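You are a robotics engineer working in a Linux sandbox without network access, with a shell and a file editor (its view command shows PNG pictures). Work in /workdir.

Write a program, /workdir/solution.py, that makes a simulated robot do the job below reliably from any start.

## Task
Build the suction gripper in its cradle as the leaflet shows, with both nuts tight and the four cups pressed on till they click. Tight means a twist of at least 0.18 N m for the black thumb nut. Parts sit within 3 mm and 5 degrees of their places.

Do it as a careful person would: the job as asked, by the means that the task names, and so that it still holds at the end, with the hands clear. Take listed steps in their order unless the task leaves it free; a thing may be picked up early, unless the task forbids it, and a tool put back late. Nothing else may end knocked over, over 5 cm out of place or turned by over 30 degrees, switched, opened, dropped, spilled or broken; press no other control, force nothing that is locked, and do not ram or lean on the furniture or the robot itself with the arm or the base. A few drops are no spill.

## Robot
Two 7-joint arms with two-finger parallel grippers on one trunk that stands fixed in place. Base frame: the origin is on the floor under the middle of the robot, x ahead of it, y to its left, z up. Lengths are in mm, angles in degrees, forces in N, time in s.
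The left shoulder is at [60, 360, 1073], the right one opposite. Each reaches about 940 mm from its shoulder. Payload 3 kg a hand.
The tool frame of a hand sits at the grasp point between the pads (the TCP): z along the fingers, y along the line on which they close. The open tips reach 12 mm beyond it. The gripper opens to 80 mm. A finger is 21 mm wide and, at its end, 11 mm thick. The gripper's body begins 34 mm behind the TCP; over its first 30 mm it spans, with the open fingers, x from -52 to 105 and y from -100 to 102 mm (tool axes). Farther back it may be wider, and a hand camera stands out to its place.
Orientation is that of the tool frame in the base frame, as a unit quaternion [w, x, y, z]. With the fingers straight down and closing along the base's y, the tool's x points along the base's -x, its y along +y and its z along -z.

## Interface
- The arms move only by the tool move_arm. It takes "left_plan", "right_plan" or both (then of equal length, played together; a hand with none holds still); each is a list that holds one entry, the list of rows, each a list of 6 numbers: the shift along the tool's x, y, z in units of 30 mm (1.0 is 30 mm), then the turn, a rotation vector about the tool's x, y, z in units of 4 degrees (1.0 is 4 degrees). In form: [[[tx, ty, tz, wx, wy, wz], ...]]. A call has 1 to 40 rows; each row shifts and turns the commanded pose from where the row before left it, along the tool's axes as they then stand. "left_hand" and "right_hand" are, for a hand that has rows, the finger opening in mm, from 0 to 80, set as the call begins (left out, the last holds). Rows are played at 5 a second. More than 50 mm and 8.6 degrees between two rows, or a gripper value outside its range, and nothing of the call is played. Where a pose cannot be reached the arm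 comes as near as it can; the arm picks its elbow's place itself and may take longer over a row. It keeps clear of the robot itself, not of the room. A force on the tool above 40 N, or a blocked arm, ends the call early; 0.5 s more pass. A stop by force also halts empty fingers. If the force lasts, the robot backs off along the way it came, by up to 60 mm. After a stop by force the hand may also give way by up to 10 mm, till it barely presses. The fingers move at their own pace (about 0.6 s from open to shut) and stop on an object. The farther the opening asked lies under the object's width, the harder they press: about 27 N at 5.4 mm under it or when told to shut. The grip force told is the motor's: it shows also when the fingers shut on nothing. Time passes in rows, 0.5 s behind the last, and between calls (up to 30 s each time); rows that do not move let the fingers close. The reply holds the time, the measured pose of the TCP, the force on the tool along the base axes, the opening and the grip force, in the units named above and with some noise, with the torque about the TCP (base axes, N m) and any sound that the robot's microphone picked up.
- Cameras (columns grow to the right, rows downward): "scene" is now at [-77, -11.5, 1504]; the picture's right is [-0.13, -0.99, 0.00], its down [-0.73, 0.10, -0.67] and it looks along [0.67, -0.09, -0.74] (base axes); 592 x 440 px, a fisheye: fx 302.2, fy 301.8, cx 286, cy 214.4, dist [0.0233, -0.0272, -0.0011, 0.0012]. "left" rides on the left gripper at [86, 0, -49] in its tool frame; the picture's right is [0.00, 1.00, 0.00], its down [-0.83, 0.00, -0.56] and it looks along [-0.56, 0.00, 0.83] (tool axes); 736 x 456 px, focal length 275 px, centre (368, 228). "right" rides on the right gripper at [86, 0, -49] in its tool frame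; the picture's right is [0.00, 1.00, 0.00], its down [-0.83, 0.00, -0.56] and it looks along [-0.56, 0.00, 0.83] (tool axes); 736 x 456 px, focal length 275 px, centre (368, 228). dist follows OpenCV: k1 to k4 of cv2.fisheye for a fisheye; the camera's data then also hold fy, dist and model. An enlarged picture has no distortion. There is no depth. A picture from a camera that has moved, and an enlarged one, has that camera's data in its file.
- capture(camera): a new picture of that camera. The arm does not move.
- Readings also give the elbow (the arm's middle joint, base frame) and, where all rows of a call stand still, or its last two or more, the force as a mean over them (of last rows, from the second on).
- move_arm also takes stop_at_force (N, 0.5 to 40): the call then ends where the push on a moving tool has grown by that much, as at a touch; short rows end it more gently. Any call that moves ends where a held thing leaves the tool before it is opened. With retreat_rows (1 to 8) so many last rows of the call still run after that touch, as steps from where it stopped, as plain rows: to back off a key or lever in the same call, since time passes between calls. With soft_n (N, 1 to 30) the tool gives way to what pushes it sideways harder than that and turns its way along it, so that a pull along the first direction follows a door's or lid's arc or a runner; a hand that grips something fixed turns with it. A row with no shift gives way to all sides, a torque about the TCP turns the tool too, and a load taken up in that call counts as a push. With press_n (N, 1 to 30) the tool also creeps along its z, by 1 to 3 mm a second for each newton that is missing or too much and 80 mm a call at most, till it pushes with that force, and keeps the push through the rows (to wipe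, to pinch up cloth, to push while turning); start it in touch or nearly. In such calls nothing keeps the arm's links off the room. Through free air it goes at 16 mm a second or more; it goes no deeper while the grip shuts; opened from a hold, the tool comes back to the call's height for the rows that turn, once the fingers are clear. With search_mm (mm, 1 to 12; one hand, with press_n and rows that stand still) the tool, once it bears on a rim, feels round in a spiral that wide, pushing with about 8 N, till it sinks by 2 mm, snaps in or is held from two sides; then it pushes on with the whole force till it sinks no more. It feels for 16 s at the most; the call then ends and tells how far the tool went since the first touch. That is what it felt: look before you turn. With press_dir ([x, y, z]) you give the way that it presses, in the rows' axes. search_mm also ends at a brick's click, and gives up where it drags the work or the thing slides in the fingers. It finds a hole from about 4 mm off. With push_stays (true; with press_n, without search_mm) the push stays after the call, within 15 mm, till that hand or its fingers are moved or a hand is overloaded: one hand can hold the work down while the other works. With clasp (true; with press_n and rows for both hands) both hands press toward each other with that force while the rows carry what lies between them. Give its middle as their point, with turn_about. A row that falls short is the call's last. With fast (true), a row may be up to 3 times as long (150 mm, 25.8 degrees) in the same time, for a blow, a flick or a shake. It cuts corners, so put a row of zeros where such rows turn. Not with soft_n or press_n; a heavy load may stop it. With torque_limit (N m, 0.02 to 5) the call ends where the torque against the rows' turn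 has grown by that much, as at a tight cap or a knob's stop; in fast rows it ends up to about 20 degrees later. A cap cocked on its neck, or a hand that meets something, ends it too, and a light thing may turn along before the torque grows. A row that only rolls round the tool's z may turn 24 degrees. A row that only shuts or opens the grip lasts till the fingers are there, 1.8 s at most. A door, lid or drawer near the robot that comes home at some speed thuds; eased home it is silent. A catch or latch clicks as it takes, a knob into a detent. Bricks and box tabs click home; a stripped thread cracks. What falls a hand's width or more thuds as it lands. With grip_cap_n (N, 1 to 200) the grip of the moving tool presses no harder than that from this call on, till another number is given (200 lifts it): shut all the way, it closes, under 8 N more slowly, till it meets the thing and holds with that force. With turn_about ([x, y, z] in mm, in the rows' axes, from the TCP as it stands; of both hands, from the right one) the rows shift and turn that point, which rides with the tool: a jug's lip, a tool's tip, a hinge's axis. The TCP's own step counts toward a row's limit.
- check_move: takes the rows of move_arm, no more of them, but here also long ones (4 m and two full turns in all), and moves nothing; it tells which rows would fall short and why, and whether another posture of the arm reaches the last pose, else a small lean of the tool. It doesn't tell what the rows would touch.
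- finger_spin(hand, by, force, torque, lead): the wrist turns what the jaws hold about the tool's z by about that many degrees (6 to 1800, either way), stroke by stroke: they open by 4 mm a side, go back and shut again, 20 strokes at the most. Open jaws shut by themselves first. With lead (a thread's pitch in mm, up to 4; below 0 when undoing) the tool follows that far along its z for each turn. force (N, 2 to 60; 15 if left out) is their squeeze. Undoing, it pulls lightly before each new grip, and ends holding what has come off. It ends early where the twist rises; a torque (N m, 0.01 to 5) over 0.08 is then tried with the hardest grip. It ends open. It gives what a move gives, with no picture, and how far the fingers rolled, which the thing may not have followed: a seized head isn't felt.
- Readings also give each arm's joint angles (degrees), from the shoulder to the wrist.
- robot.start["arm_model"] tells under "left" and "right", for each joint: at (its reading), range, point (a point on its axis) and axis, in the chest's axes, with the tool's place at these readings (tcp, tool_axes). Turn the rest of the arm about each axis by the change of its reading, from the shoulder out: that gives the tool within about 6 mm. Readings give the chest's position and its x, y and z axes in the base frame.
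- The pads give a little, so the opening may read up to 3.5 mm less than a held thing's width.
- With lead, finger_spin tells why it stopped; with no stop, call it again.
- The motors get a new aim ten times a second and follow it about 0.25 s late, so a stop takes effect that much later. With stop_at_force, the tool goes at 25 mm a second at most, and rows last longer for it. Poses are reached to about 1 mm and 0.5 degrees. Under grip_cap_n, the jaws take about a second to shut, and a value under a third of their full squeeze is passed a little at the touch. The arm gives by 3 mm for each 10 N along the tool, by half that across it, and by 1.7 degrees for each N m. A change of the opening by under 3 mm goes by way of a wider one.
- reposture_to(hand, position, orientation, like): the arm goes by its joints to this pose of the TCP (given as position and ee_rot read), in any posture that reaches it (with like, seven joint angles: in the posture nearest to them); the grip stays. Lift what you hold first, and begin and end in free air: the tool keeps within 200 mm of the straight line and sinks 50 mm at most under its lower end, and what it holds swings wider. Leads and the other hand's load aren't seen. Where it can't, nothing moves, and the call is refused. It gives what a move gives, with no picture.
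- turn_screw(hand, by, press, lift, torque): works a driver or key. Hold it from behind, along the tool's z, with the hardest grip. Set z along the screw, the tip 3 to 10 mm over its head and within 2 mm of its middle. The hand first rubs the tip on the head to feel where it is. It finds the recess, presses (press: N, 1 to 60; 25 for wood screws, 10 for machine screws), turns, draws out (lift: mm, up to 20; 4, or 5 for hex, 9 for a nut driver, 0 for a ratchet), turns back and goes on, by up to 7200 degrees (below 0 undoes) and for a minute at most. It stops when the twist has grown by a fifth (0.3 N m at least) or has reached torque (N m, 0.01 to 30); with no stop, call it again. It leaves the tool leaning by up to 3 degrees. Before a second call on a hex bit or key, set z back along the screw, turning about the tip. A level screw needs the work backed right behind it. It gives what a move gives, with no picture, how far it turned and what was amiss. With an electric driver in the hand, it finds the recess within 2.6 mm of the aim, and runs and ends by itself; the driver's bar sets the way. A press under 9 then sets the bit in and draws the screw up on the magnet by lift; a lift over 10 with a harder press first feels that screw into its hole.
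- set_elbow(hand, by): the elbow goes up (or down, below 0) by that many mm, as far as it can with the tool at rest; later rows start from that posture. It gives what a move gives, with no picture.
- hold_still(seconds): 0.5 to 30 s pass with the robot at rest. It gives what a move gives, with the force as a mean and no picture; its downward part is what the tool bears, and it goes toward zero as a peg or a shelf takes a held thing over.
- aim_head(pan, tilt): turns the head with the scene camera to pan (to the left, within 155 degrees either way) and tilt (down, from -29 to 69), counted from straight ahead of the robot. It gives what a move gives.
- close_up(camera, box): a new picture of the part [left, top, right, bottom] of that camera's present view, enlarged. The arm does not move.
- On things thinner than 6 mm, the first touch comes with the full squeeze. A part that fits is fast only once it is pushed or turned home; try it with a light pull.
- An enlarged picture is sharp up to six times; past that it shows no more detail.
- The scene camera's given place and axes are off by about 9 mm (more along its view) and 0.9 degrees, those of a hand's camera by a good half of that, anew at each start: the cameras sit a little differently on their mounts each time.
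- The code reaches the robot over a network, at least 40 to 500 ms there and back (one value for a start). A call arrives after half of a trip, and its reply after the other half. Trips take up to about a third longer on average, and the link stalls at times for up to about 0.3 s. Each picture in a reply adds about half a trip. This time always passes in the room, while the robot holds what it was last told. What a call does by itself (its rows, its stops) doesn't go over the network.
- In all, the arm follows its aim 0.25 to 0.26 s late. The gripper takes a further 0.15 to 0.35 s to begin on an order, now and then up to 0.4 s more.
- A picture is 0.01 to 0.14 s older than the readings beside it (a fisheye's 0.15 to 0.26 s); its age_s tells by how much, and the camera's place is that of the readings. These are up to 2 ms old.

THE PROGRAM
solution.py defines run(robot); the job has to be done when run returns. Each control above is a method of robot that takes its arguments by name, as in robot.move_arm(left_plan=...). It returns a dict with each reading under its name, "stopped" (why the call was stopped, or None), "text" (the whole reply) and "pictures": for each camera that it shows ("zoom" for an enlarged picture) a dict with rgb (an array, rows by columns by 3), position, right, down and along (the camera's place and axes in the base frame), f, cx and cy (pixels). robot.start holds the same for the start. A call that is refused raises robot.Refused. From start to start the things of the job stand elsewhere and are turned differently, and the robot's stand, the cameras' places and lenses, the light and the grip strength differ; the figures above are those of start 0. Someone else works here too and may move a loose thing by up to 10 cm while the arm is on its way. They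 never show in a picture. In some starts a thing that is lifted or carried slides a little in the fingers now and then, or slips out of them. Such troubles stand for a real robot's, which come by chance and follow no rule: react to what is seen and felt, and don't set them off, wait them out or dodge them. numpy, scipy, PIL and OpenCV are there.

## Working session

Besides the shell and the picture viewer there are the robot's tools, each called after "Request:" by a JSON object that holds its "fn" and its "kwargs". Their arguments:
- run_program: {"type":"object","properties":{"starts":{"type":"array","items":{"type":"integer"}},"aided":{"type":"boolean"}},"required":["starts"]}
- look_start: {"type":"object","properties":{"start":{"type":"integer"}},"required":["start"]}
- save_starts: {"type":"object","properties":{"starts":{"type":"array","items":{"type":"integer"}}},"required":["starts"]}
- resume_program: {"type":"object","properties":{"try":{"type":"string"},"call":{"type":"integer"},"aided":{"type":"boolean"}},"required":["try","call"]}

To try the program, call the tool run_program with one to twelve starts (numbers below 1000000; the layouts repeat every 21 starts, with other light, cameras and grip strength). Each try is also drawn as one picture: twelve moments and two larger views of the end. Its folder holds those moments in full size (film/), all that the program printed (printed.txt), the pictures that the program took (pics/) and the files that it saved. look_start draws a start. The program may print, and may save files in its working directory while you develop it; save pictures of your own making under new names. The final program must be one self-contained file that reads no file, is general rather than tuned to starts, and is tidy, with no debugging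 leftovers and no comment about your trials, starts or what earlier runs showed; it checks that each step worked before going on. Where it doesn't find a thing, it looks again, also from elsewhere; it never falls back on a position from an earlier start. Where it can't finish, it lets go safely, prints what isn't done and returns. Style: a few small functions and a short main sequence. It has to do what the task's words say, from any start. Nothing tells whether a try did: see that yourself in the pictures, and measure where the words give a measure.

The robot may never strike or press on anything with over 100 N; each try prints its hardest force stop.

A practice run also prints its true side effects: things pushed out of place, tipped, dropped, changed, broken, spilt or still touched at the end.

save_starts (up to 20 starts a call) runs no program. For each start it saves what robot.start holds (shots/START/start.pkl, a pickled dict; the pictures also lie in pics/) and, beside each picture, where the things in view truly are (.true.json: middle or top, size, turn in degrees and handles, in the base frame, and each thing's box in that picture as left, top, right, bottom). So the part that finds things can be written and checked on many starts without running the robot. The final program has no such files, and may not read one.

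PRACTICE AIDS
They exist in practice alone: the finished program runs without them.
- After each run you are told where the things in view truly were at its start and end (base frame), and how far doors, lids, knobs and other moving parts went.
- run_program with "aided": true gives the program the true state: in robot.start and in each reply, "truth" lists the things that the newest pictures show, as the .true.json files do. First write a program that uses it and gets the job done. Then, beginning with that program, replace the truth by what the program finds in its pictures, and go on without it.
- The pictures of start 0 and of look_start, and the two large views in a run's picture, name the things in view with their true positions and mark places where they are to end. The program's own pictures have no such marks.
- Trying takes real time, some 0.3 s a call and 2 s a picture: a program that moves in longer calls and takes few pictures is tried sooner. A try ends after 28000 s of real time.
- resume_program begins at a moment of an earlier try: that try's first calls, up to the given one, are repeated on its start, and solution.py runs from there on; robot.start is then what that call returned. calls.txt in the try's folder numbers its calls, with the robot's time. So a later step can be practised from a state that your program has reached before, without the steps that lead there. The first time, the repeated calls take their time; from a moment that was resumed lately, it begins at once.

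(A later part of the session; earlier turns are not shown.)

```bash
cd /workdir; cat dev/src/25_see.py dev/src/28_bench.py
```

```text
def bench_colour(view):
    """The colour of the wood, as the median of the yellowish pixels."""
    r, g, b = view.image.transpose(2, 0, 1)
    return np.median(view.image[(g > 1.15 * b) & (r > 0.9 * g) & (r < 1.35 * g) & (g > 50)], axis=0)


def top_view(view, middle, half, cell, z):
    """The picture laid onto a level plane: the plane's points and their colours."""
    steps = np.arange(-half, half + cell / 2, cell)
    points = grid(middle[0] + steps, middle[1] + steps, [z])[:, :, 0]
    return points, view.sample(points)


def find_cradle(view, wood):
    """The cradle's rough pose, as a dark rectangle of its size amid wood; or None."""
    points, colours = top_view(view, (750, 0), 450, 4, TABLE + PLATE[2])
    dark = np.nan_to_num(ramp((colours / wood)[..., 0], 0.7, 0.45) - 0.5).astype(np.float32)
    spots = grid(*[np.arange(-170, 171, 4)] * 2, [0])[:, :, 0]
    best = (0.5, None)
    for yaw in range(-90, 90, 3):
        local = np.abs(spots @ turn("z", yaw))
        outside = (local - PLATE)[..., :2].max(-1)
        inner, outer = (outside < 0) & (local[..., 0] > 45), (outside > 0) & (outside < 25)
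        match = cv2.filter2D(dark, -1, inner / inner.sum() - outer / outer.sum(), borderType=cv2.BORDER_CONSTANT)
        if match.max() > best[0]:
            best = (match.max(), pose(*points.reshape(-1, 3)[match.argmax()][:2], TABLE, yaw))
    return best[1]


def screw_match(view, near, within):
    """Points around a place, and how much each looks like the dark socket of a screw."""
    points, colours = top_view(view, near, within + 3.2, 0.2, near[2])
    radius = np.linalg.norm(grid(*[np.arange(-16, 17) * 0.2] * 2), axis=-1)
    grey = np.nan_to_num(colours.mean(-1))
    match = cv2.matchTemplate(grey, ramp(radius, 1.4, 2).astype(np.float32), cv2.TM_CCOEFF_NORMED,
                              mask=(radius < 3.3).astype(np.float32))
    contrast = cv2.blur(grey, (25, 25)) - cv2.blur(grey, (9, 9))
    return points[16:-16, 16:-16], np.where(np.abs(match) <= 1, match, 0) * (contrast[16:-16, 16:-16] > 8)


def find_screws(view, cradle, within):
    """The number and pixel of each of the cradle's screws that the view shows."""
    maps = [screw_match(view, screw, within) for screw in cradle.apply(SCREWS)]
    votes = sum(maximum_filter(ramp(match, 0.6, 0.9), 41) for _, match in maps)
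    i, j = np.unravel_index(cv2.blur(votes, (21, 21)).argmax(), votes.shape)
    window = np.s_[max(i - 30, 0):i + 31, max(j - 30, 0):j + 31]
    for number, (points, match) in enumerate(maps):
        if match[window].max() > 0.8:
            weight = np.maximum(match[window] - match[window].max() + 0.05, 0)
            yield number, view.pixels(np.tensordot(weight, points[window], 2) / weight.sum())


def calibrate(views, rough):
    """The error of the camera's mount and the cradle's pose, from the screws in several views; None if too few show."""
    def unpack(x):
        for view in views:
            view.remount(x[:6])
        return rough @ pose(*x[6:])

    def errors(x):
        screws = unpack(x).apply(SCREWS)
        return np.concatenate([view.pixels(screws[i]) - pixel for view, i, pixel in seen] + [x / 30])

    x = np.zeros(10)
    for within in (45, 4):
        cradle = unpack(x)
        seen = [(view, *screw) for view in views for screw in find_screws(view, cradle, within)]
        for scale in (10, 2, 0.5):
            x = least_squares(errors, x, loss="cauchy", f_scale=scale).x
    if (np.abs(errors(x)[:-10]).reshape(-1, 2).max(1) < 1.2).sum() < 3 * len(views):
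        return np.zeros(6), None
    return x[:6], unpack(x)


def edge_offsets(view, points, across, reach):
    """How far the nearest clear edge lies from each point, and how clear it is (0 to 1)."""
    pixel = np.linalg.norm(points[0] - view.camera.p) / view.f
    step = max(reach / 12, pixel / 2)
    width = int(np.ceil(max(0.2, pixel) / step))
    count = int(np.ceil(reach / step)) + 1
    offsets = np.arange(-count - width, count + width + 1) * step
    along = np.cross(across, unit(points - view.camera.p))
    lines = points[:, None] + across[:, None] * offsets[:, None]
    shade = np.log(np.mean([view.sample(lines + along[:, None] * s) for s in (-0.35, 0, 0.35)], 0) + 20)
    contrast = np.nan_to_num(np.linalg.norm(shade[:, 2 * width:] - shade[:, :-2 * width], axis=-1))
    before, peak, after = contrast[:, :-2], contrast[:, 1:-1], contrast[:, 2:]
    offsets = offsets[width + 1:-width - 1] + step * np.clip((after - before) / (4 * peak - 2 * (before + after) + 1e-6), -0.5, 0.5)
    clear = np.tanh(peak / 0.2) * (peak >= before) * (peak > after)
    pick = np.arange(len(points)), (clear * np.exp(-(offsets / reach) ** 2)).argmax(1)
    return offsets[pick], clear[pick]


def fit(kind, where, views, play, reaches=(3, 2, 1.2, 0.8, 0.6, 0.6)):
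    """Move the part's outline onto the edges in the views; returns how well it fits, and the pose.

    play is how far the part may be from where it is thought: a 6 x 6 matrix whose
    columns are its shifts (mm) and turns about its middle (degrees), in base axes.
    """
    stiffness, moved = np.linalg.inv(play), np.zeros(6)
    for reach in reaches:
        middle, lines = where.apply(kind.middle), []
        for view in views:
            points, across, length = kind.outline(where, view)
            lines.append(np.c_[across, np.radians(np.cross(points - middle, across)), length,
                               np.c_[edge_offsets(view, points, across, reach)]])
        lines = np.vstack(lines)
        slope, (length, offset, clear), step = lines[:, :6], lines[:, 6:].T, np.zeros(6)
        for _ in range(4):
            weight = clear * np.sqrt(length / 2) / (1 + ((offset - slope @ step) / (0.3 * reach)) ** 2) / reach
            step = np.linalg.lstsq(np.vstack([slope * weight[:, None], stiffness]),
                                   np.r_[offset * weight, -stiffness @ moved], rcond=None)[0]
        moved += step
        R = rotation(step[3:]) @ where.R
        where = Pose(middle + step[:3] - R @ kind.middle, R)
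    return np.average(clear * np.exp(-((offset - slope @ step) / 0.5) ** 2), weights=length), where


def best_fit(kind, guesses, views, play):
    """The best fit from any of the guesses, where those that lie far from the first count a little less."""
    def merit(found):
        return found[0] - 0.015 * np.linalg.norm(np.linalg.solve(play, guesses[0].way_to(found[1])))

    rough = sorted((fit(kind, guess, views, play, (1.2,)) for guess in guesses), key=merit)
    return max((fit(kind, where, views, play, (1.2, 0.8, 0.6, 0.6)) for _, where in rough[-4:]), key=merit)


def search(kind, guesses, view, within):
    """Slide each guess across the picture; the three whose outlines meet the most edges."""
    middle = guesses[0].apply(kind.middle)
    ray = unit(middle - view.camera.p)
    axes = (rotation(swing(view.camera.R[:, 2], ray)) @ view.camera.R)[:, :2]
    cell, half = 0.5, int(2 * (kind.radius + within + 12))
    patch = view.sample(middle + grid(*[np.arange(-half, half + 1) * cell] * 2) @ axes.T)
    shade = cv2.GaussianBlur(np.log(patch + 20), (7, 7), 1.2)
    slopes = np.nan_to_num(np.stack(np.gradient(shade, axis=(0, 1)), -1))
    slope = np.take_along_axis(slopes, (slopes ** 2).sum(-1).argmax(-1)[..., None, None], 2)[:, :, 0]
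    slope = slope[..., 0] + 1j * slope[..., 1]
    field = np.exp(2j * np.angle(slope)) * np.tanh(np.abs(slope) / 0.04)
    shifts = grid(*[np.arange(-2 * within, 2 * within + 1, 2)] * 2).reshape(-1, 2).astype(int)
    ranked = []
    for guess in guesses:
        points, across, length = kind.outline(guess, view)
        rays = points - view.camera.p
        spots = (rays * ((middle - view.camera.p) @ ray / (rays @ ray))[:, None]) @ axes / cell + half
        spots = np.clip(np.rint(spots).astype(int) + shifts[:, None], 0, 2 * half)
        match = (field[spots[..., 0], spots[..., 1]] * np.exp(-2j * np.angle(across @ axes @ [1, 1j]))).real @ length / length.sum()
        shift = axes @ shifts[match.argmax()] * cell
        ranked.append((match.max(), Pose(guess.p + shift - ray * shift[2] / ray[2], guess.R)))
    return [guess for _, guess in sorted(ranked, key=lambda r: -r[0])[:3]]


def stands_out(kind, where, view, wood):
    """The share of the silhouette along which the inside has more of the part's colour than the outside."""
    points, across, length = kind.outline(where, view, pieces=1)
    sides = points + across * np.array([1.3, -1.3])[:, None, None]
    rays = unit(view.camera.p - points) @ where.R
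    inside = np.array([kind.crosses(where.inverse().apply(side), rays, np.arange(-30, 30.0)) for side in sides])
    like = kind.likeness(view.sample(sides), wood)
    sign = inside[0] * 1 - inside[1]
    better = ramp(np.nan_to_num((like[0] - like[1]) * sign), 0, 0.2) * (np.where(inside[0], *like) > -0.5)
    return np.average(better, weights=length * np.abs(sign) + 1e-6)


def candidates(kind, view, wood, middle, half):
    """Places on the level of a point where the picture has a patch of the kind's colour, with the headings worth trying."""
    level = middle[2] + min(kind.hulls[0][:, 2].mean() + 2, 16)
    points, colours = top_view(view, middle, half + kind.radius + 20, 2, level)
    like = np.nan_to_num(ramp(kind.likeness(colours, wood), 0, 1)).astype(np.float32)
    if kind is BAR:
        count, labels = cv2.connectedComponents(cv2.dilate((like > 0.5).astype(np.uint8), np.ones((5, 5))))
        for label in range(1, count):
            blob = points[(labels == label) & (like > 0.5)]
            if len(blob) > 300:
                (x, y), (a, b), angle = cv2.minAreaRect(blob[:, :2].astype(np.float32))
                yield (x, y), [angle + 90 * (a < b) + flip for flip in (0, 180)]
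        return
    size = kind.width / 7
    blobs = cv2.GaussianBlur(like, None, size) - cv2.GaussianBlur(like, None, 2 * size)
    peaks = (blobs == maximum_filter(blobs, int(3 * size))) & (blobs > 0.06)
    peaks &= (np.abs(points - middle)[..., :2] <= half + 10).all(-1)
    for point in points[peaks][np.argsort(-blobs[peaks])[:10]]:
        yield point[:2], range(0, 360, 20)


RESTING = np.diag([10, 10, 4, 3, 3, 10.0])      # the play of a part that lies free,
PROPPED = np.diag([10, 10, 4, 10, 10, 10.0])    # and of one that leans on something


def identify(kind, view, wood, place, headings, rests, play):
    """The part, tilted as one of the rests, that best explains the picture at a place."""
    guesses = [kind.resting(turn("z", heading) @ turn("x", rest), *place)
               for rest in rests for heading in (headings if rest % 180 else headings[:1])]
    score, where = max((fit(kind, guess, [view], play) for guess in search(kind, guesses, view, 12)), key=lambda found: found[0])
    if kind is not BAR:
        score *= stands_out(kind, where, view, wood)
    return Part(kind, where, score * (0.85 if rests[0] else 1))


def find_parts(kind, view, wood, middle, half, tilts, play=RESTING, enough=1.0):
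    """The parts of that kind that the view shows around a point and on its level, trying groups of tilts in turn."""
    for place, headings in candidates(kind, view, wood, middle, half):
        for rests in tilts:
            part = identify(kind, view, wood, (*place, middle[2] + 2), headings, rests, play)
            if part.score > 0.25:
                yield part
            if part.score > enough:
                break


def distinct(parts):
    """The best of those findings that claim the same place; a bar or a cup is not mistaken for another kind."""
    kept = []
    for part in sorted(parts, key=lambda part: -part.score - (part.kind in (BAR, CUP))):
        if not any(part.covers(other) or other.covers(part) for other in kept):
            kept.append(part)
    return kept


# ---------------------------------------------------------------- the bench

class Bench:
    """What is known of the bench: the cradle, the bare wood, the parts, and where a hand has met something."""
    CELL = 2
    SPOTS = grid(np.arange(300, 1200, CELL), np.arange(-800, 800, CELL), [TABLE])[:, :, 0]

    def __init__(self):
        self.cradle, self.loose, self.mounted, self.bumps = None, [], [], []
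        self.bare = np.zeros(self.SPOTS.shape[:2], bool)

    def cells(self, points):
        index = np.rint((points - self.SPOTS[0, 0])[..., :2] / self.CELL).astype(int)
        return tuple(np.moveaxis(np.clip(index, 0, np.subtract(self.bare.shape, 1)), -1, 0))

    def note_wood(self, view):
        colours = cv2.blur(np.nan_to_num(view.sample(self.SPOTS)), (2, 2))
        r, g, b = np.moveaxis(colours / bench_colour(view) + 0.01, -1, 0)
        self.bare |= (np.abs(np.log(b / r)) < 0.15) & (np.abs(np.log(r / g)) < 0.07) & (r > 0.5)

    def forget(self, part):
        self.loose = [other for other in self.loose if other is not part]

    def missing(self, kind):
        """Whether a part of that kind is neither mounted nor known to lie somewhere."""
        return sum(part.kind is kind and part.score >= Part.SURE for part in self.loose + self.mounted) < len(kind.seats)

    def all_known(self):
        """Whether every part is accounted for, with one in a hand."""
        known = sum(part.score >= Part.SURE for part in self.loose) + len(self.mounted)
        return known + 1 >= sum(len(kind.seats) for kind in KINDS)

    def hulls(self, parts):
        return ([self.cradle.apply(hull) for hull in FIXTURES]
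                + [part.pose.apply(hull) for part in parts for hull in part.kind.hulls])

    def hide(self, view):
        """Leave what has been built out of a picture."""
        for hull in self.hulls(self.mounted):
            view.blank(hull)

    def within(self, point):
        """Whether a point is in the part of the bench where things are laid out."""
        x, y, _ = self.cradle.inverse().apply(point)
        return -195 < x < 255 and abs(y) < 640

    def sunk(self, points):
        """How deep these points dip into the bench or a plate."""
        local = self.cradle.inverse().apply(points)
        over = [((local > plate[0] + 3) & (local < plate[-1] - 3))[:, :2].all(1) for plate in PLATES]
        return (PLATE[2] * np.any(over, 0) - local[:, 2]).max()

    def ground(self, *but, ahead=None):
        """The height of all that stands on the bench; behind the parts, what isn't wood counts as a steep slope.

        but: parts to leave out; ahead: a kind whose turn has come, so that the build has grown
        """
        heights = np.zeros(self.bare.shape, np.float32)
        if self.cradle is not None:
            behind = self.cradle.inverse().apply(self.SPOTS)[..., 0] > 245
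            heights += np.minimum(2 * self.CELL * distance_transform_edt(behind & ~self.bare), 280)
            coming = [Part(kind, self.cradle @ pose(*seat) @ pose(x, y, 2))
                      for kind in {NUT: KINDS[:1], SLEEVE: KINDS[:2], CUP: KINDS}.get(ahead, ())
                      for seat in kind.seats for x, y in product((-3, 3), repeat=2)]
            hulls = self.hulls(part for part in self.loose + self.mounted + coming if part not in but)
            for hull in sorted([*map(self.cradle.apply, PLATES + PEGS), *hulls], key=lambda hull: hull[:, 2].max()):
                corners = cv2.convexHull(np.column_stack(self.cells(hull)[::-1]).astype(np.int32))
                cv2.fillConvexPoly(heights, corners, float(hull[:, 2].max() - TABLE))
        return Ground(self, heights + TABLE)


class Ground:
    """Heights on the bench, with all things widened by a small and by a generous margin."""

    def __init__(self, bench, heights):
        self.bench = bench
        self.maps = [cv2.dilate(heights, cv2.getStructuringElement(cv2.MORPH_ELLIPSE, (n, n))) for n in (3, 11)]
        self.room = bench.CELL * distance_transform_edt(bench.bare & (heights <= TABLE))

    def clearance(self, points):
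        """How far each set of points stays above everything, for both margins."""
        cells = self.bench.cells(points)
        return [(points[..., 2] - heights[cells]).min(-1) for heights in self.maps]
```

```bash
cd /workdir; cat dev/src/30_hand.py dev/src/40_plan.py
```

```text
# ---------------------------------------------------------------- the arms

PAD = np.array([10.5, 0, 12])       # half of a pad, in the tool's axes
FINGER = np.vstack([slab((-10.5, 10.5), (0, 11), (-12, 12)), slab((-10.5, 10.5), (5, 25), (-34, -27))])
HULL = np.vstack([slab(x, (-y, y), z, spacing=8) for x, y, z in (     # the skin of the gripper's body and the camera
    ((-25, 25), 103, (-34, -34)), ((-34, -34), 103, (-38, -38)), ((-44, -44), 85, (-46, -46)), ((-48, -48), 85, (-53, -53)),
    ((33, 33), 103, (-45, -45)), ((44, 44), 85, (-53, -53)), ((-51, -51), 85, (-100, -60)), ((51, 51), 85, (-100, -60)),
    ((-53, -39), 17, (-55, -41)), ((70, 100), 17, (-48, -48)), ((108, 116), 17, (-74, -66)))]
    + [slab((-40, 40), (y, y), (-110, -46), spacing=8) for y in (-102, 102)])
DOME = 56 * (turn("z", np.arange(0, 360, 30))[:, None] @ turn("y", [30, 55, 80]) @ -UP).reshape(-1, 3)
GAP, TIGHT_GAP = 18, 9              # how much wider than a part the fingers open
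STILL = [0.0] * 6


def fingers(opening):
    return [(FINGER + (0, opening / 2, 0)) * (1, side, 1) for side in (-1, 1)]


class Hand:
    """One arm with its gripper and camera."""
    STRETCH = 715.0                 # shoulder to wrist, nearly straight

    def __init__(self, robot, bench, name):
        self.robot, self.bench, self.name = robot, bench, name
        self.side = 1 if name == "left" else -1
        self.shoulder = np.array(robot.start["chest position"]) + robot.start["arm_model"][name]["point"][0]
        self.reply = robot.start
        self.aim = self.pose
        self.camera = self.pose.inverse() @ camera_pose(robot.start["pictures"][name])
        self.mount, self.cradle, self.wood = np.zeros(6), None, None
        self.load, self.parked, self.busy, self.clicked = None, False, False, False

    def reading(self, what):
        return self.reply[f"{self.name}_{what}"]

    @property
    def pose(self):
        w, x, y, z = self.reading("ee_rot")
        return Pose(np.array(self.reading("position")), Rotation.from_quat([x, y, z, w]).as_matrix())

    def roll(self, p, R):
        """The tool's turn about the vertical, from the middle of the wrist's range."""
        yaw = np.degrees(np.arctan2(-R[..., 1, 0] - R[..., 0, 1], R[..., 1, 1] - R[..., 0, 0]))
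        return (yaw - bearing(p - self.shoulder) + 45 * self.side + 180) % 360 - 180

    def slack(self, p, R):
        """How far the arm is from being stretched out at these tool poses."""
        z = R[..., 2]
        arm = p - 207 * z - self.shoulder
        along = (arm * z).sum(-1)
        across = np.linalg.norm(arm - along[..., None] * z, axis=-1)
        return self.STRETCH - np.hypot(along, across - 88)

    def wrist(self, tools):
        """Points under the wrist and the forearm, at each of a row of tool poses."""
        z = tools.R[..., 2]
        hinge = unit(np.cross(z, self.shoulder - tools.p))
        wrist = tools.p - 207 * z + 88 * np.cross(hinge, z)
        balls = [tools.p - 140 * z, tools.p - 200 * z, *(wrist + hinge * side for side in (-75, 0, 75)),
                 wrist + 90 * unit(self.shoulder - wrist)]
        return np.hstack([ball[:, None] + DOME for ball in balls])

    def effort(self, tools, opening, ground, touch=0):
        """How awkward each of a row of tool poses is; inf where the arm can't take it or the hand has no room.

        touch is how far the fingertips may be kept from their goal by something under them.
        """
        z, out = tools.R[..., 2], unit((tools.p - self.shoulder) * (1, 1, 0))
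        outward, sideways = (np.degrees(np.arcsin(np.clip((z * way).sum(-1), -1, 1))) for way in (out, np.cross(UP, out)))
        slack, roll, lean = self.slack(*tools), np.abs(self.roll(*tools)), tilt(-z)
        able = (slack > 0) & (lean < 46) & (roll + np.abs(sideways) < 155) & (outward < np.maximum(5, 55 - 0.18 * slack))
        effort = np.where(able, lean + roll / 20 + 10 * ramp(slack, 25, 0) + 40 * ramp(slack, 6, 0), np.inf)
        near, wide = ground.clearance(tools.pick(able).spread(np.vstack([np.vstack(fingers(opening)) - touch * UP, HULL])))
        room = (near > 1) & (ground.clearance(self.wrist(tools.pick(able)))[1] > 1)
        effort[able] += np.where(room, 12 * (wide < 1), np.inf)
        bumps = sum(ramp(np.linalg.norm(bump.way_to(tools) * (3, 3, 0.3, 2, 2, 1), axis=-1), 70, 25) for bump in self.bench.bumps)
        return effort + np.where(bumps < 1.5, 60 * bumps, np.inf)

    def between(self, start, goal, step, via=()):
        """The poses on the way to a goal, which keep the wrist within its range."""
        ends = np.array([[*swing(-UP, q.R[:, 2]), self.roll(*q) + bearing(q.p - self.shoulder) - 45 * self.side]
                         for q in (start, goal)])
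        places = np.array([start.p, *via, goal.p])
        far = np.r_[0, np.linalg.norm(np.diff(places, axis=0), axis=1).cumsum()]
        count = int(max(far[-1] / step, np.linalg.norm(ends[1] - ends[0]) / 7)) + 2
        turns = np.linspace(*ends, count)
        return Pose(np.column_stack([np.interp(np.linspace(0, far[-1], count), far, values) for values in places.T]),
                    rotation(turns[:, :3]) @ turn("z", turns[:, 3]) @ DOWN)

    def detour(self, start, goal):
        """The places by which a load gets to the goal with the least of its way over the cradle."""
        around = self.cradle.apply(AROUND)
        places = np.vstack([start.p, goal.p, around[self.slack(around + 60 * UP, goal.R) > 5]])
        legs = self.cradle.inverse().apply(np.linspace(places[:, None], places[None], 25))
        cost = np.linalg.norm(legs[0] - legs[-1], axis=-1) * (1 + 8 * (np.abs(legs) < PLATE).all(-1).mean(0)) + 20
        onward = shortest_path(cost, indices=1, return_predecessors=True)[1]
        place = onward[0]
        while place != 1:
            yield places[place]
            place = onward[place]

    def ask(self, control, **arguments):
        try:
            return control(**arguments)
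        except self.robot.Refused as refusal:
            raise Failed(f"the robot refused: {refusal}") from None

    def call(self, control, goal=None, **arguments):
        """Use a control of the robot; returns why it was stopped, or None.

        The joints stick a little, so only half of a small miss is taken as the error of the commanded pose.
        """
        self.reply, self.parked, self.busy = self.ask(control, **arguments), False, True
        self.aim = self.pose
        if goal and not self.reply["stopped"] and np.linalg.norm(goal.way_to(self.pose)) < 6:
            self.aim = goal.moved(goal.way_to(self.pose) / 2)
        self.clicked |= "snap" in self.reply["text"]
        if self.load and (abs(self.reading("opening") - self.load.width) > 5 or "left the tool" in self.reply["text"]):
            kind, self.load = self.load.kind, None
            raise Failed(f"the {kind.name} has left the fingers")
        return self.reply["stopped"]

    def play(self, rows, opening=None, **options):
        if opening is not None:
            options[f"{self.name}_hand"] = float(opening)
        for first in range(0, len(rows), 40):
            if self.call(self.robot.move_arm, **{f"{self.name}_plan": [rows[first:first + 40]]}, **options):
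                break
        return self.reply["stopped"]

    def rows(self, path, step):
        rows = []
        for start, goal in zip([self.aim, *path], path):
            way = self.between(start, goal, step)
            for i in range(len(way.p) - 1):
                row = way.pick(i).inverse() @ way.pick(i + 1)
                rows.append([*(row.p / 30).tolist(), *(Rotation.from_matrix(row.R).as_rotvec(degrees=True) / 4).tolist()])
            rows += [STILL] * (step > 10)
        return rows + [STILL] * 2

    def move(self, *path, step=35, **options):
        stopped = self.play(self.rows(path, step), goal=path[-1], **options)
        if stopped:
            self.bench.bumps.append(path[-1])
            raise Failed(f"the {self.name} arm was {stopped}")

    def feel(self, goal, step, force):
        """Move until the goal or a touch; returns whether something was touched."""
        return bool(self.play(self.rows([goal], step), goal=goal, stop_at_force=force))

    def travel(self, goal, **options):
        """Go to the goal clear of everything: high and quickly when empty, gently and just above things with a load."""
        ends = [q.raised(TABLE - q.p[2]) for q in (self.pose, goal)]
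        way = self.between(*ends, 8, self.detour(*ends) if self.load else ())
        front = self.load.held.apply(self.load.kind.points) if self.load else np.vstack(fingers(80))
        points = np.hstack([way.spread(np.vstack([front, *fingers(self.reading("opening")), HULL])), self.wrist(way)])
        heights = 12 - self.bench.ground().clearance(points)[1]
        if not (self.load and self.bench.all_known()):
            heights[:] = max(heights.max() + 3, TABLE + 60 - points[..., 2].min())
        heights[[0, -1]] = np.maximum(heights[[0, -1]], np.array([self.pose.p[2], goal.p[2]]) - TABLE)
        rows = np.arange(len(heights))
        heights = (heights - 9 * np.maximum(np.abs(rows - rows[:, None]) - 1, 0)).max(1)
        self.move(*map(way.raised(heights).pick, rows if self.load else (0, -1)), goal, step=10 if self.load else 35, **options)

    def park(self):
        if not self.parked:
            self.travel(Pose(np.array([400, 420 * self.side, TABLE + 300]), DOWN))
        self.parked, self.busy = True, False

    def picture(self, target, span):
        """An enlarged picture that shows at least span mm around the target."""
        x, y, depth = (self.pose @ self.camera).inverse().apply(target)
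        half = np.clip(275 * span / depth / 2, 38, 228) * np.array([736 / 456, 1])
        middle = np.clip(np.array([x, y]) * 275 / depth + (368, 228), half, (736, 456) - half)
        box = [int(round(v)) for v in (*(middle - half), *(middle + half))]
        picture = self.ask(self.robot.close_up, camera=self.name, box=box)["pictures"]["zoom"]
        axes = camera_pose(picture).R
        view = View(picture, Pose(self.pose.p + axes @ self.camera.R.T @ self.camera.p, axes), self.mount)
        for finger in () if self.load else fingers(self.reading("opening") - 3) + fingers(self.reading("opening") + 3):
            view.blank(self.pose.apply(finger * (1.15, 1, 1) + UP))
        return view

    def viewpoint(self, target, distance, around, lean):
        """A tool pose that aims the camera at the target, leaning out as far as the reach demands."""
        out = bearing(target - self.shoulder)
        for extra in range(0, 41, 4):
            R = turn("z", out) @ turn("y", -extra) @ turn("z", -around * self.side) @ turn("y", lean) @ DOWN
            eye, along = R @ self.camera.p, R @ self.camera.R[:, 2]
            p = target - eye - along * max(distance, (target[2] - eye[2] - TABLE - 135) / along[2])
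            if self.slack(p, R) > 15:
                break
        return Pose(p, R)

    def look(self, target, span, distance, around=0, lean=0):
        self.travel(self.viewpoint(target, distance, around, lean), opening=80)
        return self.picture(target, span)


# ---------------------------------------------------------------- planning

# A way to take a part: the tool's pose, the part's pose in the tool, and the fingers' opening on it and around it.
Hold = namedtuple("Hold", "effort kind tool held width opening")
# What to do with a part: it goes to a seat, or else to a bare spot.
Plan = namedtuple("Plan", "effort hand part hold seat spot")
QUARTER_TURN = 250                  # the effort of taking a part once more to turn it by a quarter


def easiest(options):
    return min((option for option in options if option and option.effort < np.inf),
               key=lambda option: option.effort, default=None)


def first(options):
    return next(filter(None, options), None)


def hold_by(hand, part, ground, grip, lean, short=0, high=0, touch=0):
    """The easiest way to take the part by a grip, with the fingers leaning so against its axis; or None.

    They may also stop short of it, or high on it, and take it with their tips.
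    """
    R = turn("y", lean) @ DOWN
    grasp = grip.pose @ Pose(np.array([short * np.sign(lean), 0, high + np.abs(R[2]) @ PAD - PAD[2]]), R)
    tools = part.pose @ part.kind.spins @ grasp
    floor = max(part.points[:, 2].min(), TABLE) + 2.9
    rise = np.maximum(floor - tools.spread(np.vstack(fingers(grip.width + GAP)))[..., 2].min(1), 0)
    inside = -rise[:, None] * tools.R[:, 2] * (1, 0, 1)
    tools = tools.raised(rise)
    extra = np.where((np.abs(inside) > 0.85 * PAD + 1e-6).any(1), np.inf, 3 * (short + high) + 15 * (grip is not part.kind.grips[0]))
    for gap in (GAP, TIGHT_GAP):
        effort = hand.effort(tools, grip.width + gap, ground, touch) + extra + 2 * (GAP - gap)
        best = effort.argmin()
        if effort[best] < np.inf:
            held = Pose(inside[best], np.eye(3)) @ grasp.inverse()
            return Hold(effort[best], part.kind, tools.pick(best), held, grip.width, grip.width + gap)
    return None


def straight_holds(hand, part, ground, touch=0):
    """The ways to take the part in which it can go onto its pin."""
    grip = part.kind.grips[0]
    leans = range(-part.kind.lean, part.kind.lean + 1, 10) if part.tilt < 15 else ()
    return list(filter(None, (hold_by(hand, part, ground, grip, lean, touch=touch) for lean in leans)))


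def holds(hand, part, ground):
    """The plain ways to take the part at all; if there are none the delicate ones, or else those by its ends."""
    grips, leans = part.kind.grips, (*range(-120, 121, 10), -45, 45)
    if 15 < part.tilt < 165:
        choices = (product(grips, leans), product(grips, range(-135, 136, 5)),
                   product([part.kind.ends], range(-40, 41, 10), [0], (0, 10, 14)))
    else:
        choices = ([*product(grips, leans), *product(grips, (-40, -30, 30, 40), [8])],
                   product(grips, range(-45, 46, 3), (0, 6), (0, 4, 8)))
    return first(list(filter(None, (hold_by(hand, part, ground, *way) for way in ways))) for ways in choices) or []


def onto_seat(hand, hold, seat, ground):
    """The effort of bringing a held part to its seat, and the part's pose there."""
    targets = seat @ hold.kind.spins
    effort = hand.effort(targets @ hold.held.inverse(), hold.width + GAP, ground, touch=6)
    return effort.min(), Pose(seat.p, targets.R[effort.argmin()])


def onto_spot(hand, hold, spot, ground):
    """The effort of setting a held part down on a spot and of what is then left to do, and its pose there.

    It is left upright, or leaning so little that it rights itself, or else on its side
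    and crosswise to the arm, from where it is easily stood up; upside down only as a last resort.
    """
    heading, lean = grid(np.arange(0, 360, 15), np.arange(-45, 46, 5)).reshape(-1, 2).T
    R = turn("z", heading) @ turn("y", lean) @ DOWN @ hold.held.R
    off = np.abs((tilt(R[..., 2]) + 45) % 90 - 45)
    R, off = R[off < 23], off[off < 23]
    if not len(R):
        return np.inf, None
    targets = hold.kind.resting(R, *spot)
    room = ground.room[ground.bench.cells(targets.spread(hold.kind.points[::5]))].min(1)
    lengthwise = np.abs(R[..., 2] @ unit((spot - hand.shoulder) * (1, 1, 0)))
    effort = hand.effort(targets @ hold.held.inverse(), hold.width + GAP, ground) + np.where(room > 15, 3 * off, np.inf)
    effort += targets.spread(hold.kind.middle[None])[:, 0, 2] - TABLE
    effort += hold.kind.upset(R) * (QUARTER_TURN + 50 * lengthwise + 60 * ramp(room, 55, 15))
    return effort.min(), targets.pick(effort.argmin())


def direct_plans(hands, part, seats, ground):
    """The ways to take the part straight to one of the seats."""
    for hand in hands:
        for hold, seat in product(straight_holds(hand, part, ground), seats):
            where = hand.cradle @ pose(*seat)
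            effort = hold.effort + onto_seat(hand, hold, where, ground)[0] + np.linalg.norm(where.p - part.middle) / 25
            if effort < np.inf:
                yield Plan(effort, hand, part, hold, seat, None)


def bare_spots(hand, near, ground):
    """Spots of bare wood within the hand's reach, the near, roomy and comfortable ones first."""
    spots, room = Bench.SPOTS[::12, ::12].reshape(-1, 3), ground.room[::12, ::12].ravel()
    slack = hand.slack(spots, DOWN)
    order = np.argsort(np.linalg.norm(spots - near, axis=1) - 6 * np.minimum(room, 70) - 2 * np.minimum(slack, 70))
    return spots[order[((room > 34) & (slack > -40))[order]]]


def can_be_righted(hand, part, spot, ground):
    """Whether the hand can turn a fallen part a quarter toward upright."""
    return any(onto_spot(hand, hold, spot, ground)[0] < QUARTER_TURN * part.upset
               for hold in holds(hand, part, ground) if part.kind.fallen(DOWN @ hold.held.R) < 90 * part.upset - 20)


def relay_plan(hands, part, seats):
    """An easy way to stand the part where it can be taken to one of the seats when its turn comes, or None."""
    def plan(hand, ways, spot):
        there = Part(part.kind, pose(*spot, bearing(part.pose.R[:, 0])))
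        if not any(direct_plans([other for other in hands if other.slack(there.middle, DOWN) > 10], there, seats, later)):
            return None
        best = easiest(Plan(hold.effort + onto_spot(hand, hold, spot, now)[0], hand, part, hold, None, spot) for hold in ways)
        there = best and Part(part.kind, part.kind.released(onto_spot(hand, best.hold, spot, now)[1]))
        if there and there.upset and not can_be_righted(hand, there, spot, now):
            return None if there.covers(part) else best._replace(effort=best.effort + QUARTER_TURN)
        return best

    now, later = hands[0].bench.ground(part), hands[0].bench.ground(part, ahead=part.kind)
    plans = []
    for hand in hands:
        if ways := holds(hand, part, now):
            found = filter(None, (plan(hand, ways, spot) for spot in bare_spots(hand, part.middle, now)[:250]))
            plans += islice(found, 12 if part.upset else 3)
    return easiest(plans)


def awkward(hands, part):
    """Whether no hand could take the part straight to a seat when its turn comes."""
    part.handy = part.handy or any(direct_plans(hands, part, part.kind.seats, hands[0].bench.ground(part, ahead=part.kind)))
    return not part.handy


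def blockers(hands, part):
    """The neighbours without which there would be room to take the part."""
    bench = hands[0].bench
    return (other for other in bench.loose if 0 < np.linalg.norm(other.middle - part.middle) < 140
            and any(holds(hand, part, bench.ground(part, other)) for hand in hands))


def best_plan(hands, kind, seats):
    """What to do next so that a part of this kind gets to one of the seats, or None.

    Awkward parts are moved first, while what is built is still low.
    """
    bench = hands[0].bench
    due = [part for part in bench.loose if part.kind is kind]
    return (first(relay_plan(hands, part, part.kind.seats) for part in bench.loose if awkward(hands, part))
            or easiest(plan for part in due for plan in direct_plans(hands, part, seats, bench.ground(part)))
            or easiest(relay_plan(hands, part, seats) for part in due)
            or first(relay_plan(hands, other, other.kind.seats) for part in due for other in blockers(hands, part)))
```

```bash
cd /workdir; cat dev/src/50_look.py dev/src/60_steps.py; cat dev/debug.py; cat dev/build.sh
```

```text
# ---------------------------------------------------------------- looking

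def get_bearings(hand):
    """Find the cradle and calibrate the hand's camera on it."""
    for x, y, offset in ((720, 60, 0), (760, -60, 25), (650, 200, -25)):
        view = hand.look(np.array([x, y * hand.side, TABLE]), 600, 380)
        hand.wood = bench_colour(view)
        rough = find_cradle(view, hand.wood)
        if rough:
            views = [hand.look(rough.p + 35 * UP, 230, distance, around + offset, lean)
                     for distance, around, lean in ((250, -60, 0), (280, 20, -15), (250, 110, 10), (260, 180, 25))]
            hand.mount, hand.cradle = calibrate(views, rough)
        if hand.cradle:
            hand.bench.cradle = hand.cradle
            return
    raise Failed("the cradle was not found")


def scan(hand, target, around=0):
    """Look at a stretch of the bench and note the bare wood and the loose parts there."""
    bench = hand.bench
    target = np.r_[target[:2], TABLE]
    view = hand.look(target, 290, 280, around)
    bench.note_wood(view)
    bench.hide(view)
    found = [part for kind in filter(bench.missing, KINDS)
             for part in find_parts(kind, view, hand.wood, target, 110, (kind.rests[:1], kind.rests[1:]), enough=0.6)]
    bench.loose = distinct(bench.loose + [part for part in found if bench.within(part.middle)])


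def survey(hand, around=0):
    """Scan the hand's half of the bench."""
    for row, x in enumerate((-120, 20, 160)):
        for y in (90, 280, 470)[::(-1) ** row]:
            scan(hand, hand.cradle.apply((x, y * hand.side, 0)), around)


def close_view(hand, kind, middle, around):
    return hand.look(middle, 2 * kind.radius + 40, 200, around)


def in_depth(part, view):
    """The poses, nearer and farther, in which the part would look much the same in that view."""
    ray = part.middle - view.camera.p
    return [Pose(part.pose.p + ray * rise / ray[2], part.pose.R) for rise in (0, *np.arange(-10.5, 11, 1.4))]


def settled(kind, where):
    """A measured pose, made to rest on the bench or on a plate where it nearly does."""
    if kind is SLEEVE and where.R[2, 2] < 0:
        where = where @ Pose(2 * kind.middle, DOWN)
    R = turn("z", bearing(where.R[:, 0])) if tilt(where.R[:, 2]) < 4 else where.R
    low = where.apply(kind.points)[:, 2].min()
    floor = TABLE if low < TABLE + 4 else TABLE + PLATE[2] if low < TABLE + 12 else low
    return kind.resting(R, *where.apply(kind.middle)[:2], floor)


def measure(hand, part, views, tilts, play):
    """How well the part fits the views at best, and in which pose; one that dips into the bench counts less."""
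    kind, foot = part.kind, np.r_[part.middle[:2], max(part.points[:, 2].min(), TABLE)]
    fits = [best_fit(kind, in_depth(seen, view), views, play)
            for view in views for seen in find_parts(kind, view, hand.wood, foot, 10, tilts, play)]
    return max(((score - 0.2 * ramp(hand.bench.sunk(where.apply(kind.points)), 2.5, 5), where) for score, where in fits),
               key=lambda found: found[0], default=(0, None))


def locate(hand, part):
    """Measure a loose part from two or three sides; returns whether it is there, and else strikes it from the list."""
    bench, kind = hand.bench, part.kind
    bench.forget(part)
    views = [close_view(hand, kind, part.middle, around) for around in (0, 150)]
    rests = [[rest] for rest in kind.rests]
    score, where = measure(hand, part, views, rests, RESTING)
    if score < 0.65:
        views.append(close_view(hand, kind, part.middle, 75))
        free = measure(hand, part, views, rests, RESTING)
        propped = measure(hand, part, views, (range(15, 90, 15), range(90, 180, 15)), PROPPED)
        score, where = propped if propped[0] > free[0] + 0.05 else free
    log("locate", kind.name, score, len(views), where and where.apply(kind.middle), where and tilt(where.R[:, 2]), truth(part.middle))
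    if score > 0.45:
        bench.loose = distinct(bench.loose + [Part(kind, settled(kind, where), Part.MEASURED)])
    return score > 0.45


def check_unmoved(hand, part):
    """From above the part, make sure that it still stands where it was measured."""
    view = hand.picture(part.middle, 2 * part.kind.radius + 20)
    score, where = fit(part.kind, part.pose, [view], np.eye(6))
    log("unmoved", score, where.apply(part.kind.middle) - part.middle, truth(part.middle))
    if score < 0.35 or np.linalg.norm(where.apply(part.kind.middle) - part.middle) > 3:
        hand.bench.forget(part)
        raise Failed(f"the {part.kind.name} has been moved")


def measure_load(hand):
    """See how the part lies between the pads, where it may have slid or swung."""
    kind, tool = hand.load.kind, hand.pose
    view = hand.picture((tool @ hand.load.held).apply(kind.middle), 2 * kind.radius + 25)
    guesses = [(tool @ Pose(np.zeros(3), turn("y", swung)) @ hand.load.held).raised(-drop)
               for drop in (0, *np.arange(-3, 12, 1.4)) for swung in (0, -4, 4, -8, 8, -13, 13)]
    score, where = best_fit(kind, guesses, [view], block_diag(tool.R * (0.7, 0.5, 1.5), tool.R * (1, 2, 0.5)))
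    log("load", score, hand.load.held.way_to(tool.inverse() @ where), where.apply(kind.middle), truth(tool.p))
    if score < 0.48:
        hand.load = hand.load._replace(held=tool.inverse() @ (tool @ hand.load.held).raised(-10))
        raise Failed(f"the {kind.name} has slid too far in the fingers")
    hand.load = hand.load._replace(held=tool.inverse() @ where)


def on_pin(hand, kind, seat):
    """The part that sits at or above a seat, or None."""
    views = [close_view(hand, kind, seat.apply(kind.middle), around) for around in (150, 0)]
    guesses = [seat @ pose(x, y, z) for z in np.arange(0, kind.pin.height, 1.5)
               for x, y in ((0, 0), (-1.5, 0), (1.5, 0), (0, -1.5), (0, 1.5))]
    score, where = best_fit(kind, guesses, views, np.diag([2, 2, 2, 1, 1, 2.0]))
    log("on_pin", kind.name, score, hand.cradle.inverse().apply(where.p), tilt(where.R[:, 2]), bearing(where.R[:, 0]), truth(where.apply(kind.middle)))
    return Part(kind, where, score) if score > 0.45 else None


def measure_seat(hand, kind, seat):
    """A seat's pose, from its pin: the beam has some play in the cradle, and so has a bar between its ribs."""
    seat, tip = hand.cradle @ pose(*seat), kind.pin.height * UP
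    views = [close_view(hand, kind.pin, seat.apply(kind.pin.middle), around) for around in (0, 130)]
    guesses = [seat @ pose(x, y, 0) for x, y in product((0, -1.5, 1.5, -3, 3), repeat=2)]
    score, where = best_fit(kind.pin, guesses, views, np.diag([2, 2, 0.5, 0.1, 0.1, 0.1]))
    log("seat", score, seat.inverse().apply(where.apply(tip)) - tip)
    return Pose(np.r_[where.apply(tip)[:2], seat.p[2]], seat.R) if score > 0.4 else seat


# ---------------------------------------------------------------- handling

def grasp(hand, part, hold):
    """Come down around the part and shut the fingers on it."""
    hand.travel(hold.tool.raised(50), opening=hold.opening)
    check_unmoved(hand, part)
    hand.move(hold.tool.raised(38), step=8)
    if hand.feel(hold.tool, 5, 5) and hand.pose.p[2] > hold.tool.p[2] + 3:
        log("bump", hand.pose.p - hold.tool.p, hand.reading("contact_force"), hand.reading("moment"))
        hand.bench.bumps.append(hold.tool)
        raise Failed(f"the hand met something beside the {part.kind.name}")
    short = hold.tool.inverse().apply(hand.pose.p) * (1, 0, 1)
    log("grasp", hold.tool.inverse().apply(hand.pose.p), hand.reply["stopped"])
    hand.load = hold._replace(held=Pose(hold.held.p - short, hold.held.R))
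    hand.bench.forget(part)
    hand.play([STILL] * 2, opening=0, goal=hand.aim)
    log("shut", hand.reading("opening"), hand.reading("finger_force"), hand.reading("contact_force"))


def let_go(hand):
    """Open the fingers a little, if they press, and rise clear."""
    hand.load = None
    if hand.reading("finger_force") > 3:
        hand.play([STILL] * 2, opening=min(hand.reading("opening") + GAP, 80), goal=hand.aim)
    hand.move(hand.pose.raised(45), step=10)


def set_down(hand, spots):
    """Stand the held part on the first of these spots that will do."""
    kind, ground = hand.load.kind, hand.bench.ground()
    for spot in spots:
        effort, target = onto_spot(hand, hand.load, spot, ground)
        if effort < np.inf:
            hand.travel((target @ hand.load.held.inverse()).raised(20))
            hand.feel((target @ hand.load.held.inverse()).raised(-3), 2, 3)
            log("set down", spot, (hand.pose @ hand.load.held).p - target.p, tilt(target.R[:, 2]), hand.reply["stopped"] and "stopped")
            let_go(hand)
            hand.bench.loose.append(Part(kind, kind.released(target)))
            return
    raise Failed(f"there is no place to put the {kind.name} down")


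def press(hand, force, **options):
    """Push straight down, whichever way the tool leans."""
    hand.play([STILL] * 8, press_n=force, press_dir=(-hand.pose.R[2]).tolist(), **options)
    log("  press", force, options, hand.pose.p, hand.reading("contact_force"))


def peck(hand, tool):
    """Feel down toward the tool's pose from just above the pin; returns how far the tool stays from there."""
    hand.move(tool.raised(hand.load.kind.pin.height + 3), step=3)
    hand.feel(tool.raised(-2), 1.5, 4)
    log("  felt", hand.pose.p - tool.p, hand.reading("contact_force"), hand.reply["stopped"] and "stopped")
    return hand.pose.p - tool.p


def thread_holds(hand):
    """Turn the nut a little on the tip of its stud and try it with a light pull."""
    hand.play([[0, 0, 0, 0, 0, 5.0]] * 2 + [STILL], press_n=2)
    started = hand.aim
    hand.move(started.raised(4), step=1.5)
    rise, pull = hand.pose.p[2] - started.p[2], -hand.reading("contact_force")[2]
    log("  pulled", rise, pull)
    hand.move(started, step=1.5)
    return rise < 0.8 + pull


def start_nut(hand, tool):
    """Set the nut on the tip of its stud, anew if the arm has strayed; returns whether its thread has caught."""
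    if tilt(-tool.R[:, 2]) > 3 or np.linalg.norm(hand.load.held.p[:2]) > 2:
        return False
    return any(np.hypot(x, y) < 0.9 and gap < NUT.pin.height + 2 and thread_holds(hand)
               for x, y, gap in (peck(hand, tool) for _ in range(4)))


def slide_on(hand, tool):
    """Slide the held part down its pin, a little to the side where it bears on the tip; returns whether it went on.

    A bar is not pushed, for the loose beam would tip under it.
    """
    kind = hand.load.kind
    for aside, heading in [(0, 0)] * 2 + list(product((1.2, 2.4), (0, 180, 90, 270))):
        gap = peck(hand, Pose(tool.p + aside * turn("z", heading)[:, 0], tool.R))[2]
        if gap > kind.pin.height + 2:
            return False
        if gap > 4 and kind is not BAR:
            hand.feel(hand.pose.raised(-gap - 2), 1.5, 10)
            log("  pushed", hand.pose.p - tool.p, hand.reading("contact_force"))
        if hand.pose.p[2] - tool.p[2] < kind.pin.height - 4:
            return True
    return False


def put_on(hand, seat):
    """Carry the held part to its seat and put it over the pin."""
    kind = hand.load.kind
    for _ in range(2):
        effort, target = onto_seat(hand, hand.load, seat, hand.bench.ground())
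        if effort == np.inf:
            break
        hand.travel((target @ hand.load.held.inverse()).raised(kind.pin.height + 14))
        measure_load(hand)
        tool = target @ hand.load.held.inverse()
        hand.move(tool.raised(kind.pin.height + 8), step=3)
        if (start_nut if kind is NUT else slide_on)(hand, tool):
            return
    raise Failed(f"the {kind.name} did not go onto its pin")


def tighten(hand):
    """Run the nut in the fingers down its stud; returns whether it came tight."""
    hand.load = None
    for torque in (0.28, 0.28, 0.24, 0.22):
        stopped = hand.call(hand.robot.finger_spin, hand=hand.name, by=1200, force=15, torque=torque, lead=1.0)
        log("spin", hand.reply["fingers rolled"], stopped, hand.pose.p)
        if stopped and "torque asked for" in stopped:
            return True
    return False


def fasten(hand):
    """Make the held part fast on its pin and let go; returns whether that was felt or heard."""
    kind, fast = hand.load.kind, True
    if kind is NUT:
        fast = tighten(hand)
    elif kind is CUP:
        for force in (12, 25):
            if force == 12 or not hand.clicked:
                press(hand, force)
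        fast = hand.clicked
    let_go(hand)
    return fast


def recover(hand):
    """After a mishap: put down what is still held, or else get clear and see what lies around."""
    for _ in range(3):
        place = hand.pose.p
        try:
            if hand.load:
                return set_down(hand, bare_spots(hand, place, hand.bench.ground()))
            let_go(hand)
            for around in (0, 150) if hand.cradle else ():
                scan(hand, place, around)
            return
        except Failed as trouble:
            print(f"Trying again: {trouble}.")
    raise GaveUp(f"the {hand.name} hand can't get free")


def attempt(step, hands, *arguments):
    """Try a step and get over any mishap in it; returns what the step does, or None."""
    try:
        return step(hands, *arguments)
    except Failed as trouble:
        print(f"Trying again: {trouble}.")
    for hand in hands:
        if hand.busy:
            recover(hand)
    return None


# ---------------------------------------------------------------- the job

def use(hand, hands):
    """Get the other arm out of the way."""
    for other in hands:
        if other is not hand:
            other.park()
    hand.clicked = False
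    return hand


def get_ready(hands, hand):
    """Calibrate a hand's camera and survey its half of the bench; returns True."""
    get_bearings(use(hand, hands))
    survey(hand)
    return True


def take_stock(hands):
    """Measure the parts that were only glimpsed, and the likeliest doubtful ones as long as some are missing."""
    bench = hands[0].bench
    for _ in range(24):
        vague = [part for part in bench.loose
                 if part.score < Part.MEASURED and (part.score >= Part.SURE or bench.missing(part.kind))]
        if not vague:
            break
        part = max(vague, key=lambda part: (min(part.score, Part.SURE), -part.middle[1]))
        hand = use(min(hands, key=lambda hand: np.linalg.norm(hand.shoulder - part.middle)), hands)
        if not locate(hand, part) and part.score >= Part.SURE:
            scan(hand, part.middle, 75)
    bench.loose = [part for part in bench.loose if part.score == Part.MEASURED]


def choose(hands, kind, seats):
    """The next thing to do for this kind of part; the bench is searched again if there is nothing."""
    bench = hands[0].bench
    for around in (None, 50, 150):
        if around:
            log("RESURVEY", [(part.kind.name[-3:], part.middle[:2].round().astype(int).tolist(), round(part.score, 2), round(part.tilt)) for part in bench.loose])
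            bench.loose = [part for part in bench.loose if part.kind is not kind]
            for hand in hands:
                survey(use(hand, hands), around)
        take_stock(hands)
        plan = best_plan(hands, kind, seats)
        if plan:
            return plan
    raise GaveUp(f"no {kind.name} was found within reach")


def push_home(hand, part):
    """Take hold of a part that sits loose or high on its pin and make it fast."""
    hold = easiest(straight_holds(hand, part, hand.bench.ground(), touch=6))
    if not hold:
        raise Failed(f"the {part.kind.name} can't be taken on its pin")
    grasp(hand, part, hold)
    if part.kind is not NUT:
        press(hand, 15, search_mm=2)
    return fasten(hand)


def mount(plan):
    """Bring the planned part to its seat and make it fast; returns it as it is seen there, or None."""
    hand, kind, fast = plan.hand, plan.part.kind, False
    seat = measure_seat(hand, kind, plan.seat)
    grasp(hand, plan.part, plan.hold)
    try:
        put_on(hand, seat)
        fast = fasten(hand)
    except Failed as trouble:
        print(f"Trying again: {trouble}.")
        recover(hand)
    for tries_left in (2, 1, 0):
        part = on_pin(hand, kind, seat)
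        if not part or (fast or kind in (BAR, SLEEVE)) and part.pose.p[2] < seat.p[2] + 2:
            return part
        fast = tries_left and push_home(hand, part)
    raise GaveUp(f"a {kind.name} is on its pin but not fast")


def next_move(hands, kind, seats):
    """Mount a part of that kind on one of the free seats, or make ready for that by moving a part."""
    plan = choose(hands, kind, seats)
    hand, part = use(plan.hand, hands), plan.part
    log("PLAN", part.kind.name, hand.name, plan.seat or plan.spot[:2], "from %d,%d t%d e%d lean%d roll%d slack%d open%d" % (*part.middle[:2], part.tilt, plan.effort, tilt(-plan.hold.tool.R[:, 2]), hand.roll(*plan.hold.tool), hand.slack(*plan.hold.tool), plan.hold.opening))
    if not plan.seat:
        grasp(hand, part, plan.hold)
        set_down(hand, [plan.spot])
    elif part := mount(plan):
        hand.bench.mounted.append(part)
        seats.remove(plan.seat)


def mount_all(hands, kind):
    """One step of the leaflet: all the parts of a kind."""
    seats = list(kind.seats)
    for _ in range(40):
        attempt(next_move, hands, kind, seats)
        if not seats:
            return
    raise GaveUp(f"a {kind.name} could not be mounted")


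def withdraw(hand):
    """Put down what the hand still holds and take the arm away."""
    try:
        if hand.load:
            recover(hand)
        hand.park()
    except (Failed, GaveUp) as trouble:
        print(f"The {hand.name} arm is not clear: {trouble}.")


def run(robot):
    bench = Bench()
    hands = [Hand(robot, bench, name) for name in ("left", "right")]
    try:
        for hand in hands:
            if not any(attempt(get_ready, hands, hand) for _ in range(3)):
                raise GaveUp(f"the {hand.name} hand could not find its bearings")
        for kind in KINDS:
            mount_all(hands, kind)
        print("The suction gripper is built.")
    except GaveUp as trouble:
        print(f"Not finished: {trouble}.")
    for hand in hands:
        withdraw(hand)


np.set_printoptions(precision=2, suppress=True, linewidth=250)
import time as _t
_t0, _c0 = _t.time(), _t.process_time()
_state = dict(wait=0, clock=0, pics=0, calls=0, truth={})
_run, _print = run, print


def print(*a):
    def f(x):
        if isinstance(x, (float, np.floating)): return "%.2f" % x
        if isinstance(x, tuple): return "(" + ",".join(map(f, x)) + ")"
        if isinstance(x, list): return "[" + " ".join(map(f, x)) + "]"
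        return str(x)
    _lines.append("%4.0f c%d p%d [w%.0f r%.0f u%.0f] " % (_state["clock"], _state["calls"], _state["pics"], _t.time() - _t0, _state["wait"], _t.process_time() - _c0) + " ".join(map(f, a)))
    open("log.txt", "a").write(_lines[-1] + "\n")


_lines = []
LIMIT = 2700
log = print


def truth(p):
    t = _state.get("seen") or []
    x = min(t, key=lambda x: np.linalg.norm(np.array(x["centre"]) - p), default=None)
    return x and "T:%s %d,%d,%d t%d" % (x["name"][-3:], *x["centre"], x["tilt"])


class Spy:
    def __init__(self, robot):
        self._r, self.start, self.Refused = robot, robot.start, robot.Refused
        self._views = []

    def __getattr__(self, name):
        def call(**k):
            t = _t.time()
            r = getattr(self._r, name)(**k)
            _state["wait"] += _t.time() - t
            open("times.txt", "a").write("%d %s %.1f %.1f\n" % (_state["calls"] + 1, name, r.get("clock", _state["clock"]) - _state["clock"], _t.time() - t))
            _state["calls"] += 1
            if _state["clock"] > LIMIT or sum("RESURVEY" in l for l in _lines) > 2: raise SystemError("debug cap")
            if r.get("truth"): _state["truth"] = r["truth"]
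            if name == "close_up": _state["seen"] = r.get("truth")
            _state["clock"] = r.get("clock", _state["clock"])
            if name == "close_up": _state["pics"] += 1
            for l in r["text"].split("\n"):
                if l.startswith("heard") or "short" in l or "reach" in l: print("   !", l[:200])
            if r["stopped"] and "as much as was asked" not in r["stopped"] and name == "move_arm": print("   !", r["stopped"][:200])
            return r
        return call


_picture = Hand.picture
_meta = []


def _pic(self, target, span):
    import json
    v = _picture(self, target, span)
    held = self.load and [self.load.kind.name, self.load.held.p.tolist(), self.load.held.R.tolist()]
    open("views.jsonl", "a").write(json.dumps(dict(n=_state["pics"], hand=self.name, tcp=self.pose.p.tolist(), R=self.pose.R.tolist(), given=[v.given.p.tolist(), v.given.R.tolist()],
         mount=self.mount.tolist(), target=np.asarray(target).tolist(), opening=self.reading("opening"), held=held, truth=_state.get("seen"),
         wood=None if self.wood is None else self.wood.tolist(), cradle=self.cradle and [self.cradle.p.tolist(), self.cradle.R.tolist()])) + "\n")
    return v


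Hand.picture = _pic


def run(robot):
    import traceback
    try:
        _run(Spy(robot))
    except Exception:
        print(traceback.format_exc())
        _print(traceback.format_exc()[-200:])
    _print("\n".join(l[:140] for l in _lines if any(k in l for k in ("finished", "built")))[-300:])
#!/bin/sh
# debug build: dev/build.sh [extra files]; final build: dev/build.sh final
cd /workdir
if [ "$1" = final ]; then cat dev/src/*.py | grep -v '^ *log(' > solution.py; else cat dev/src/*.py dev/debug.py "$@" > solution.py; fi
python3 -m py_compile solution.py && wc -l solution.py
```

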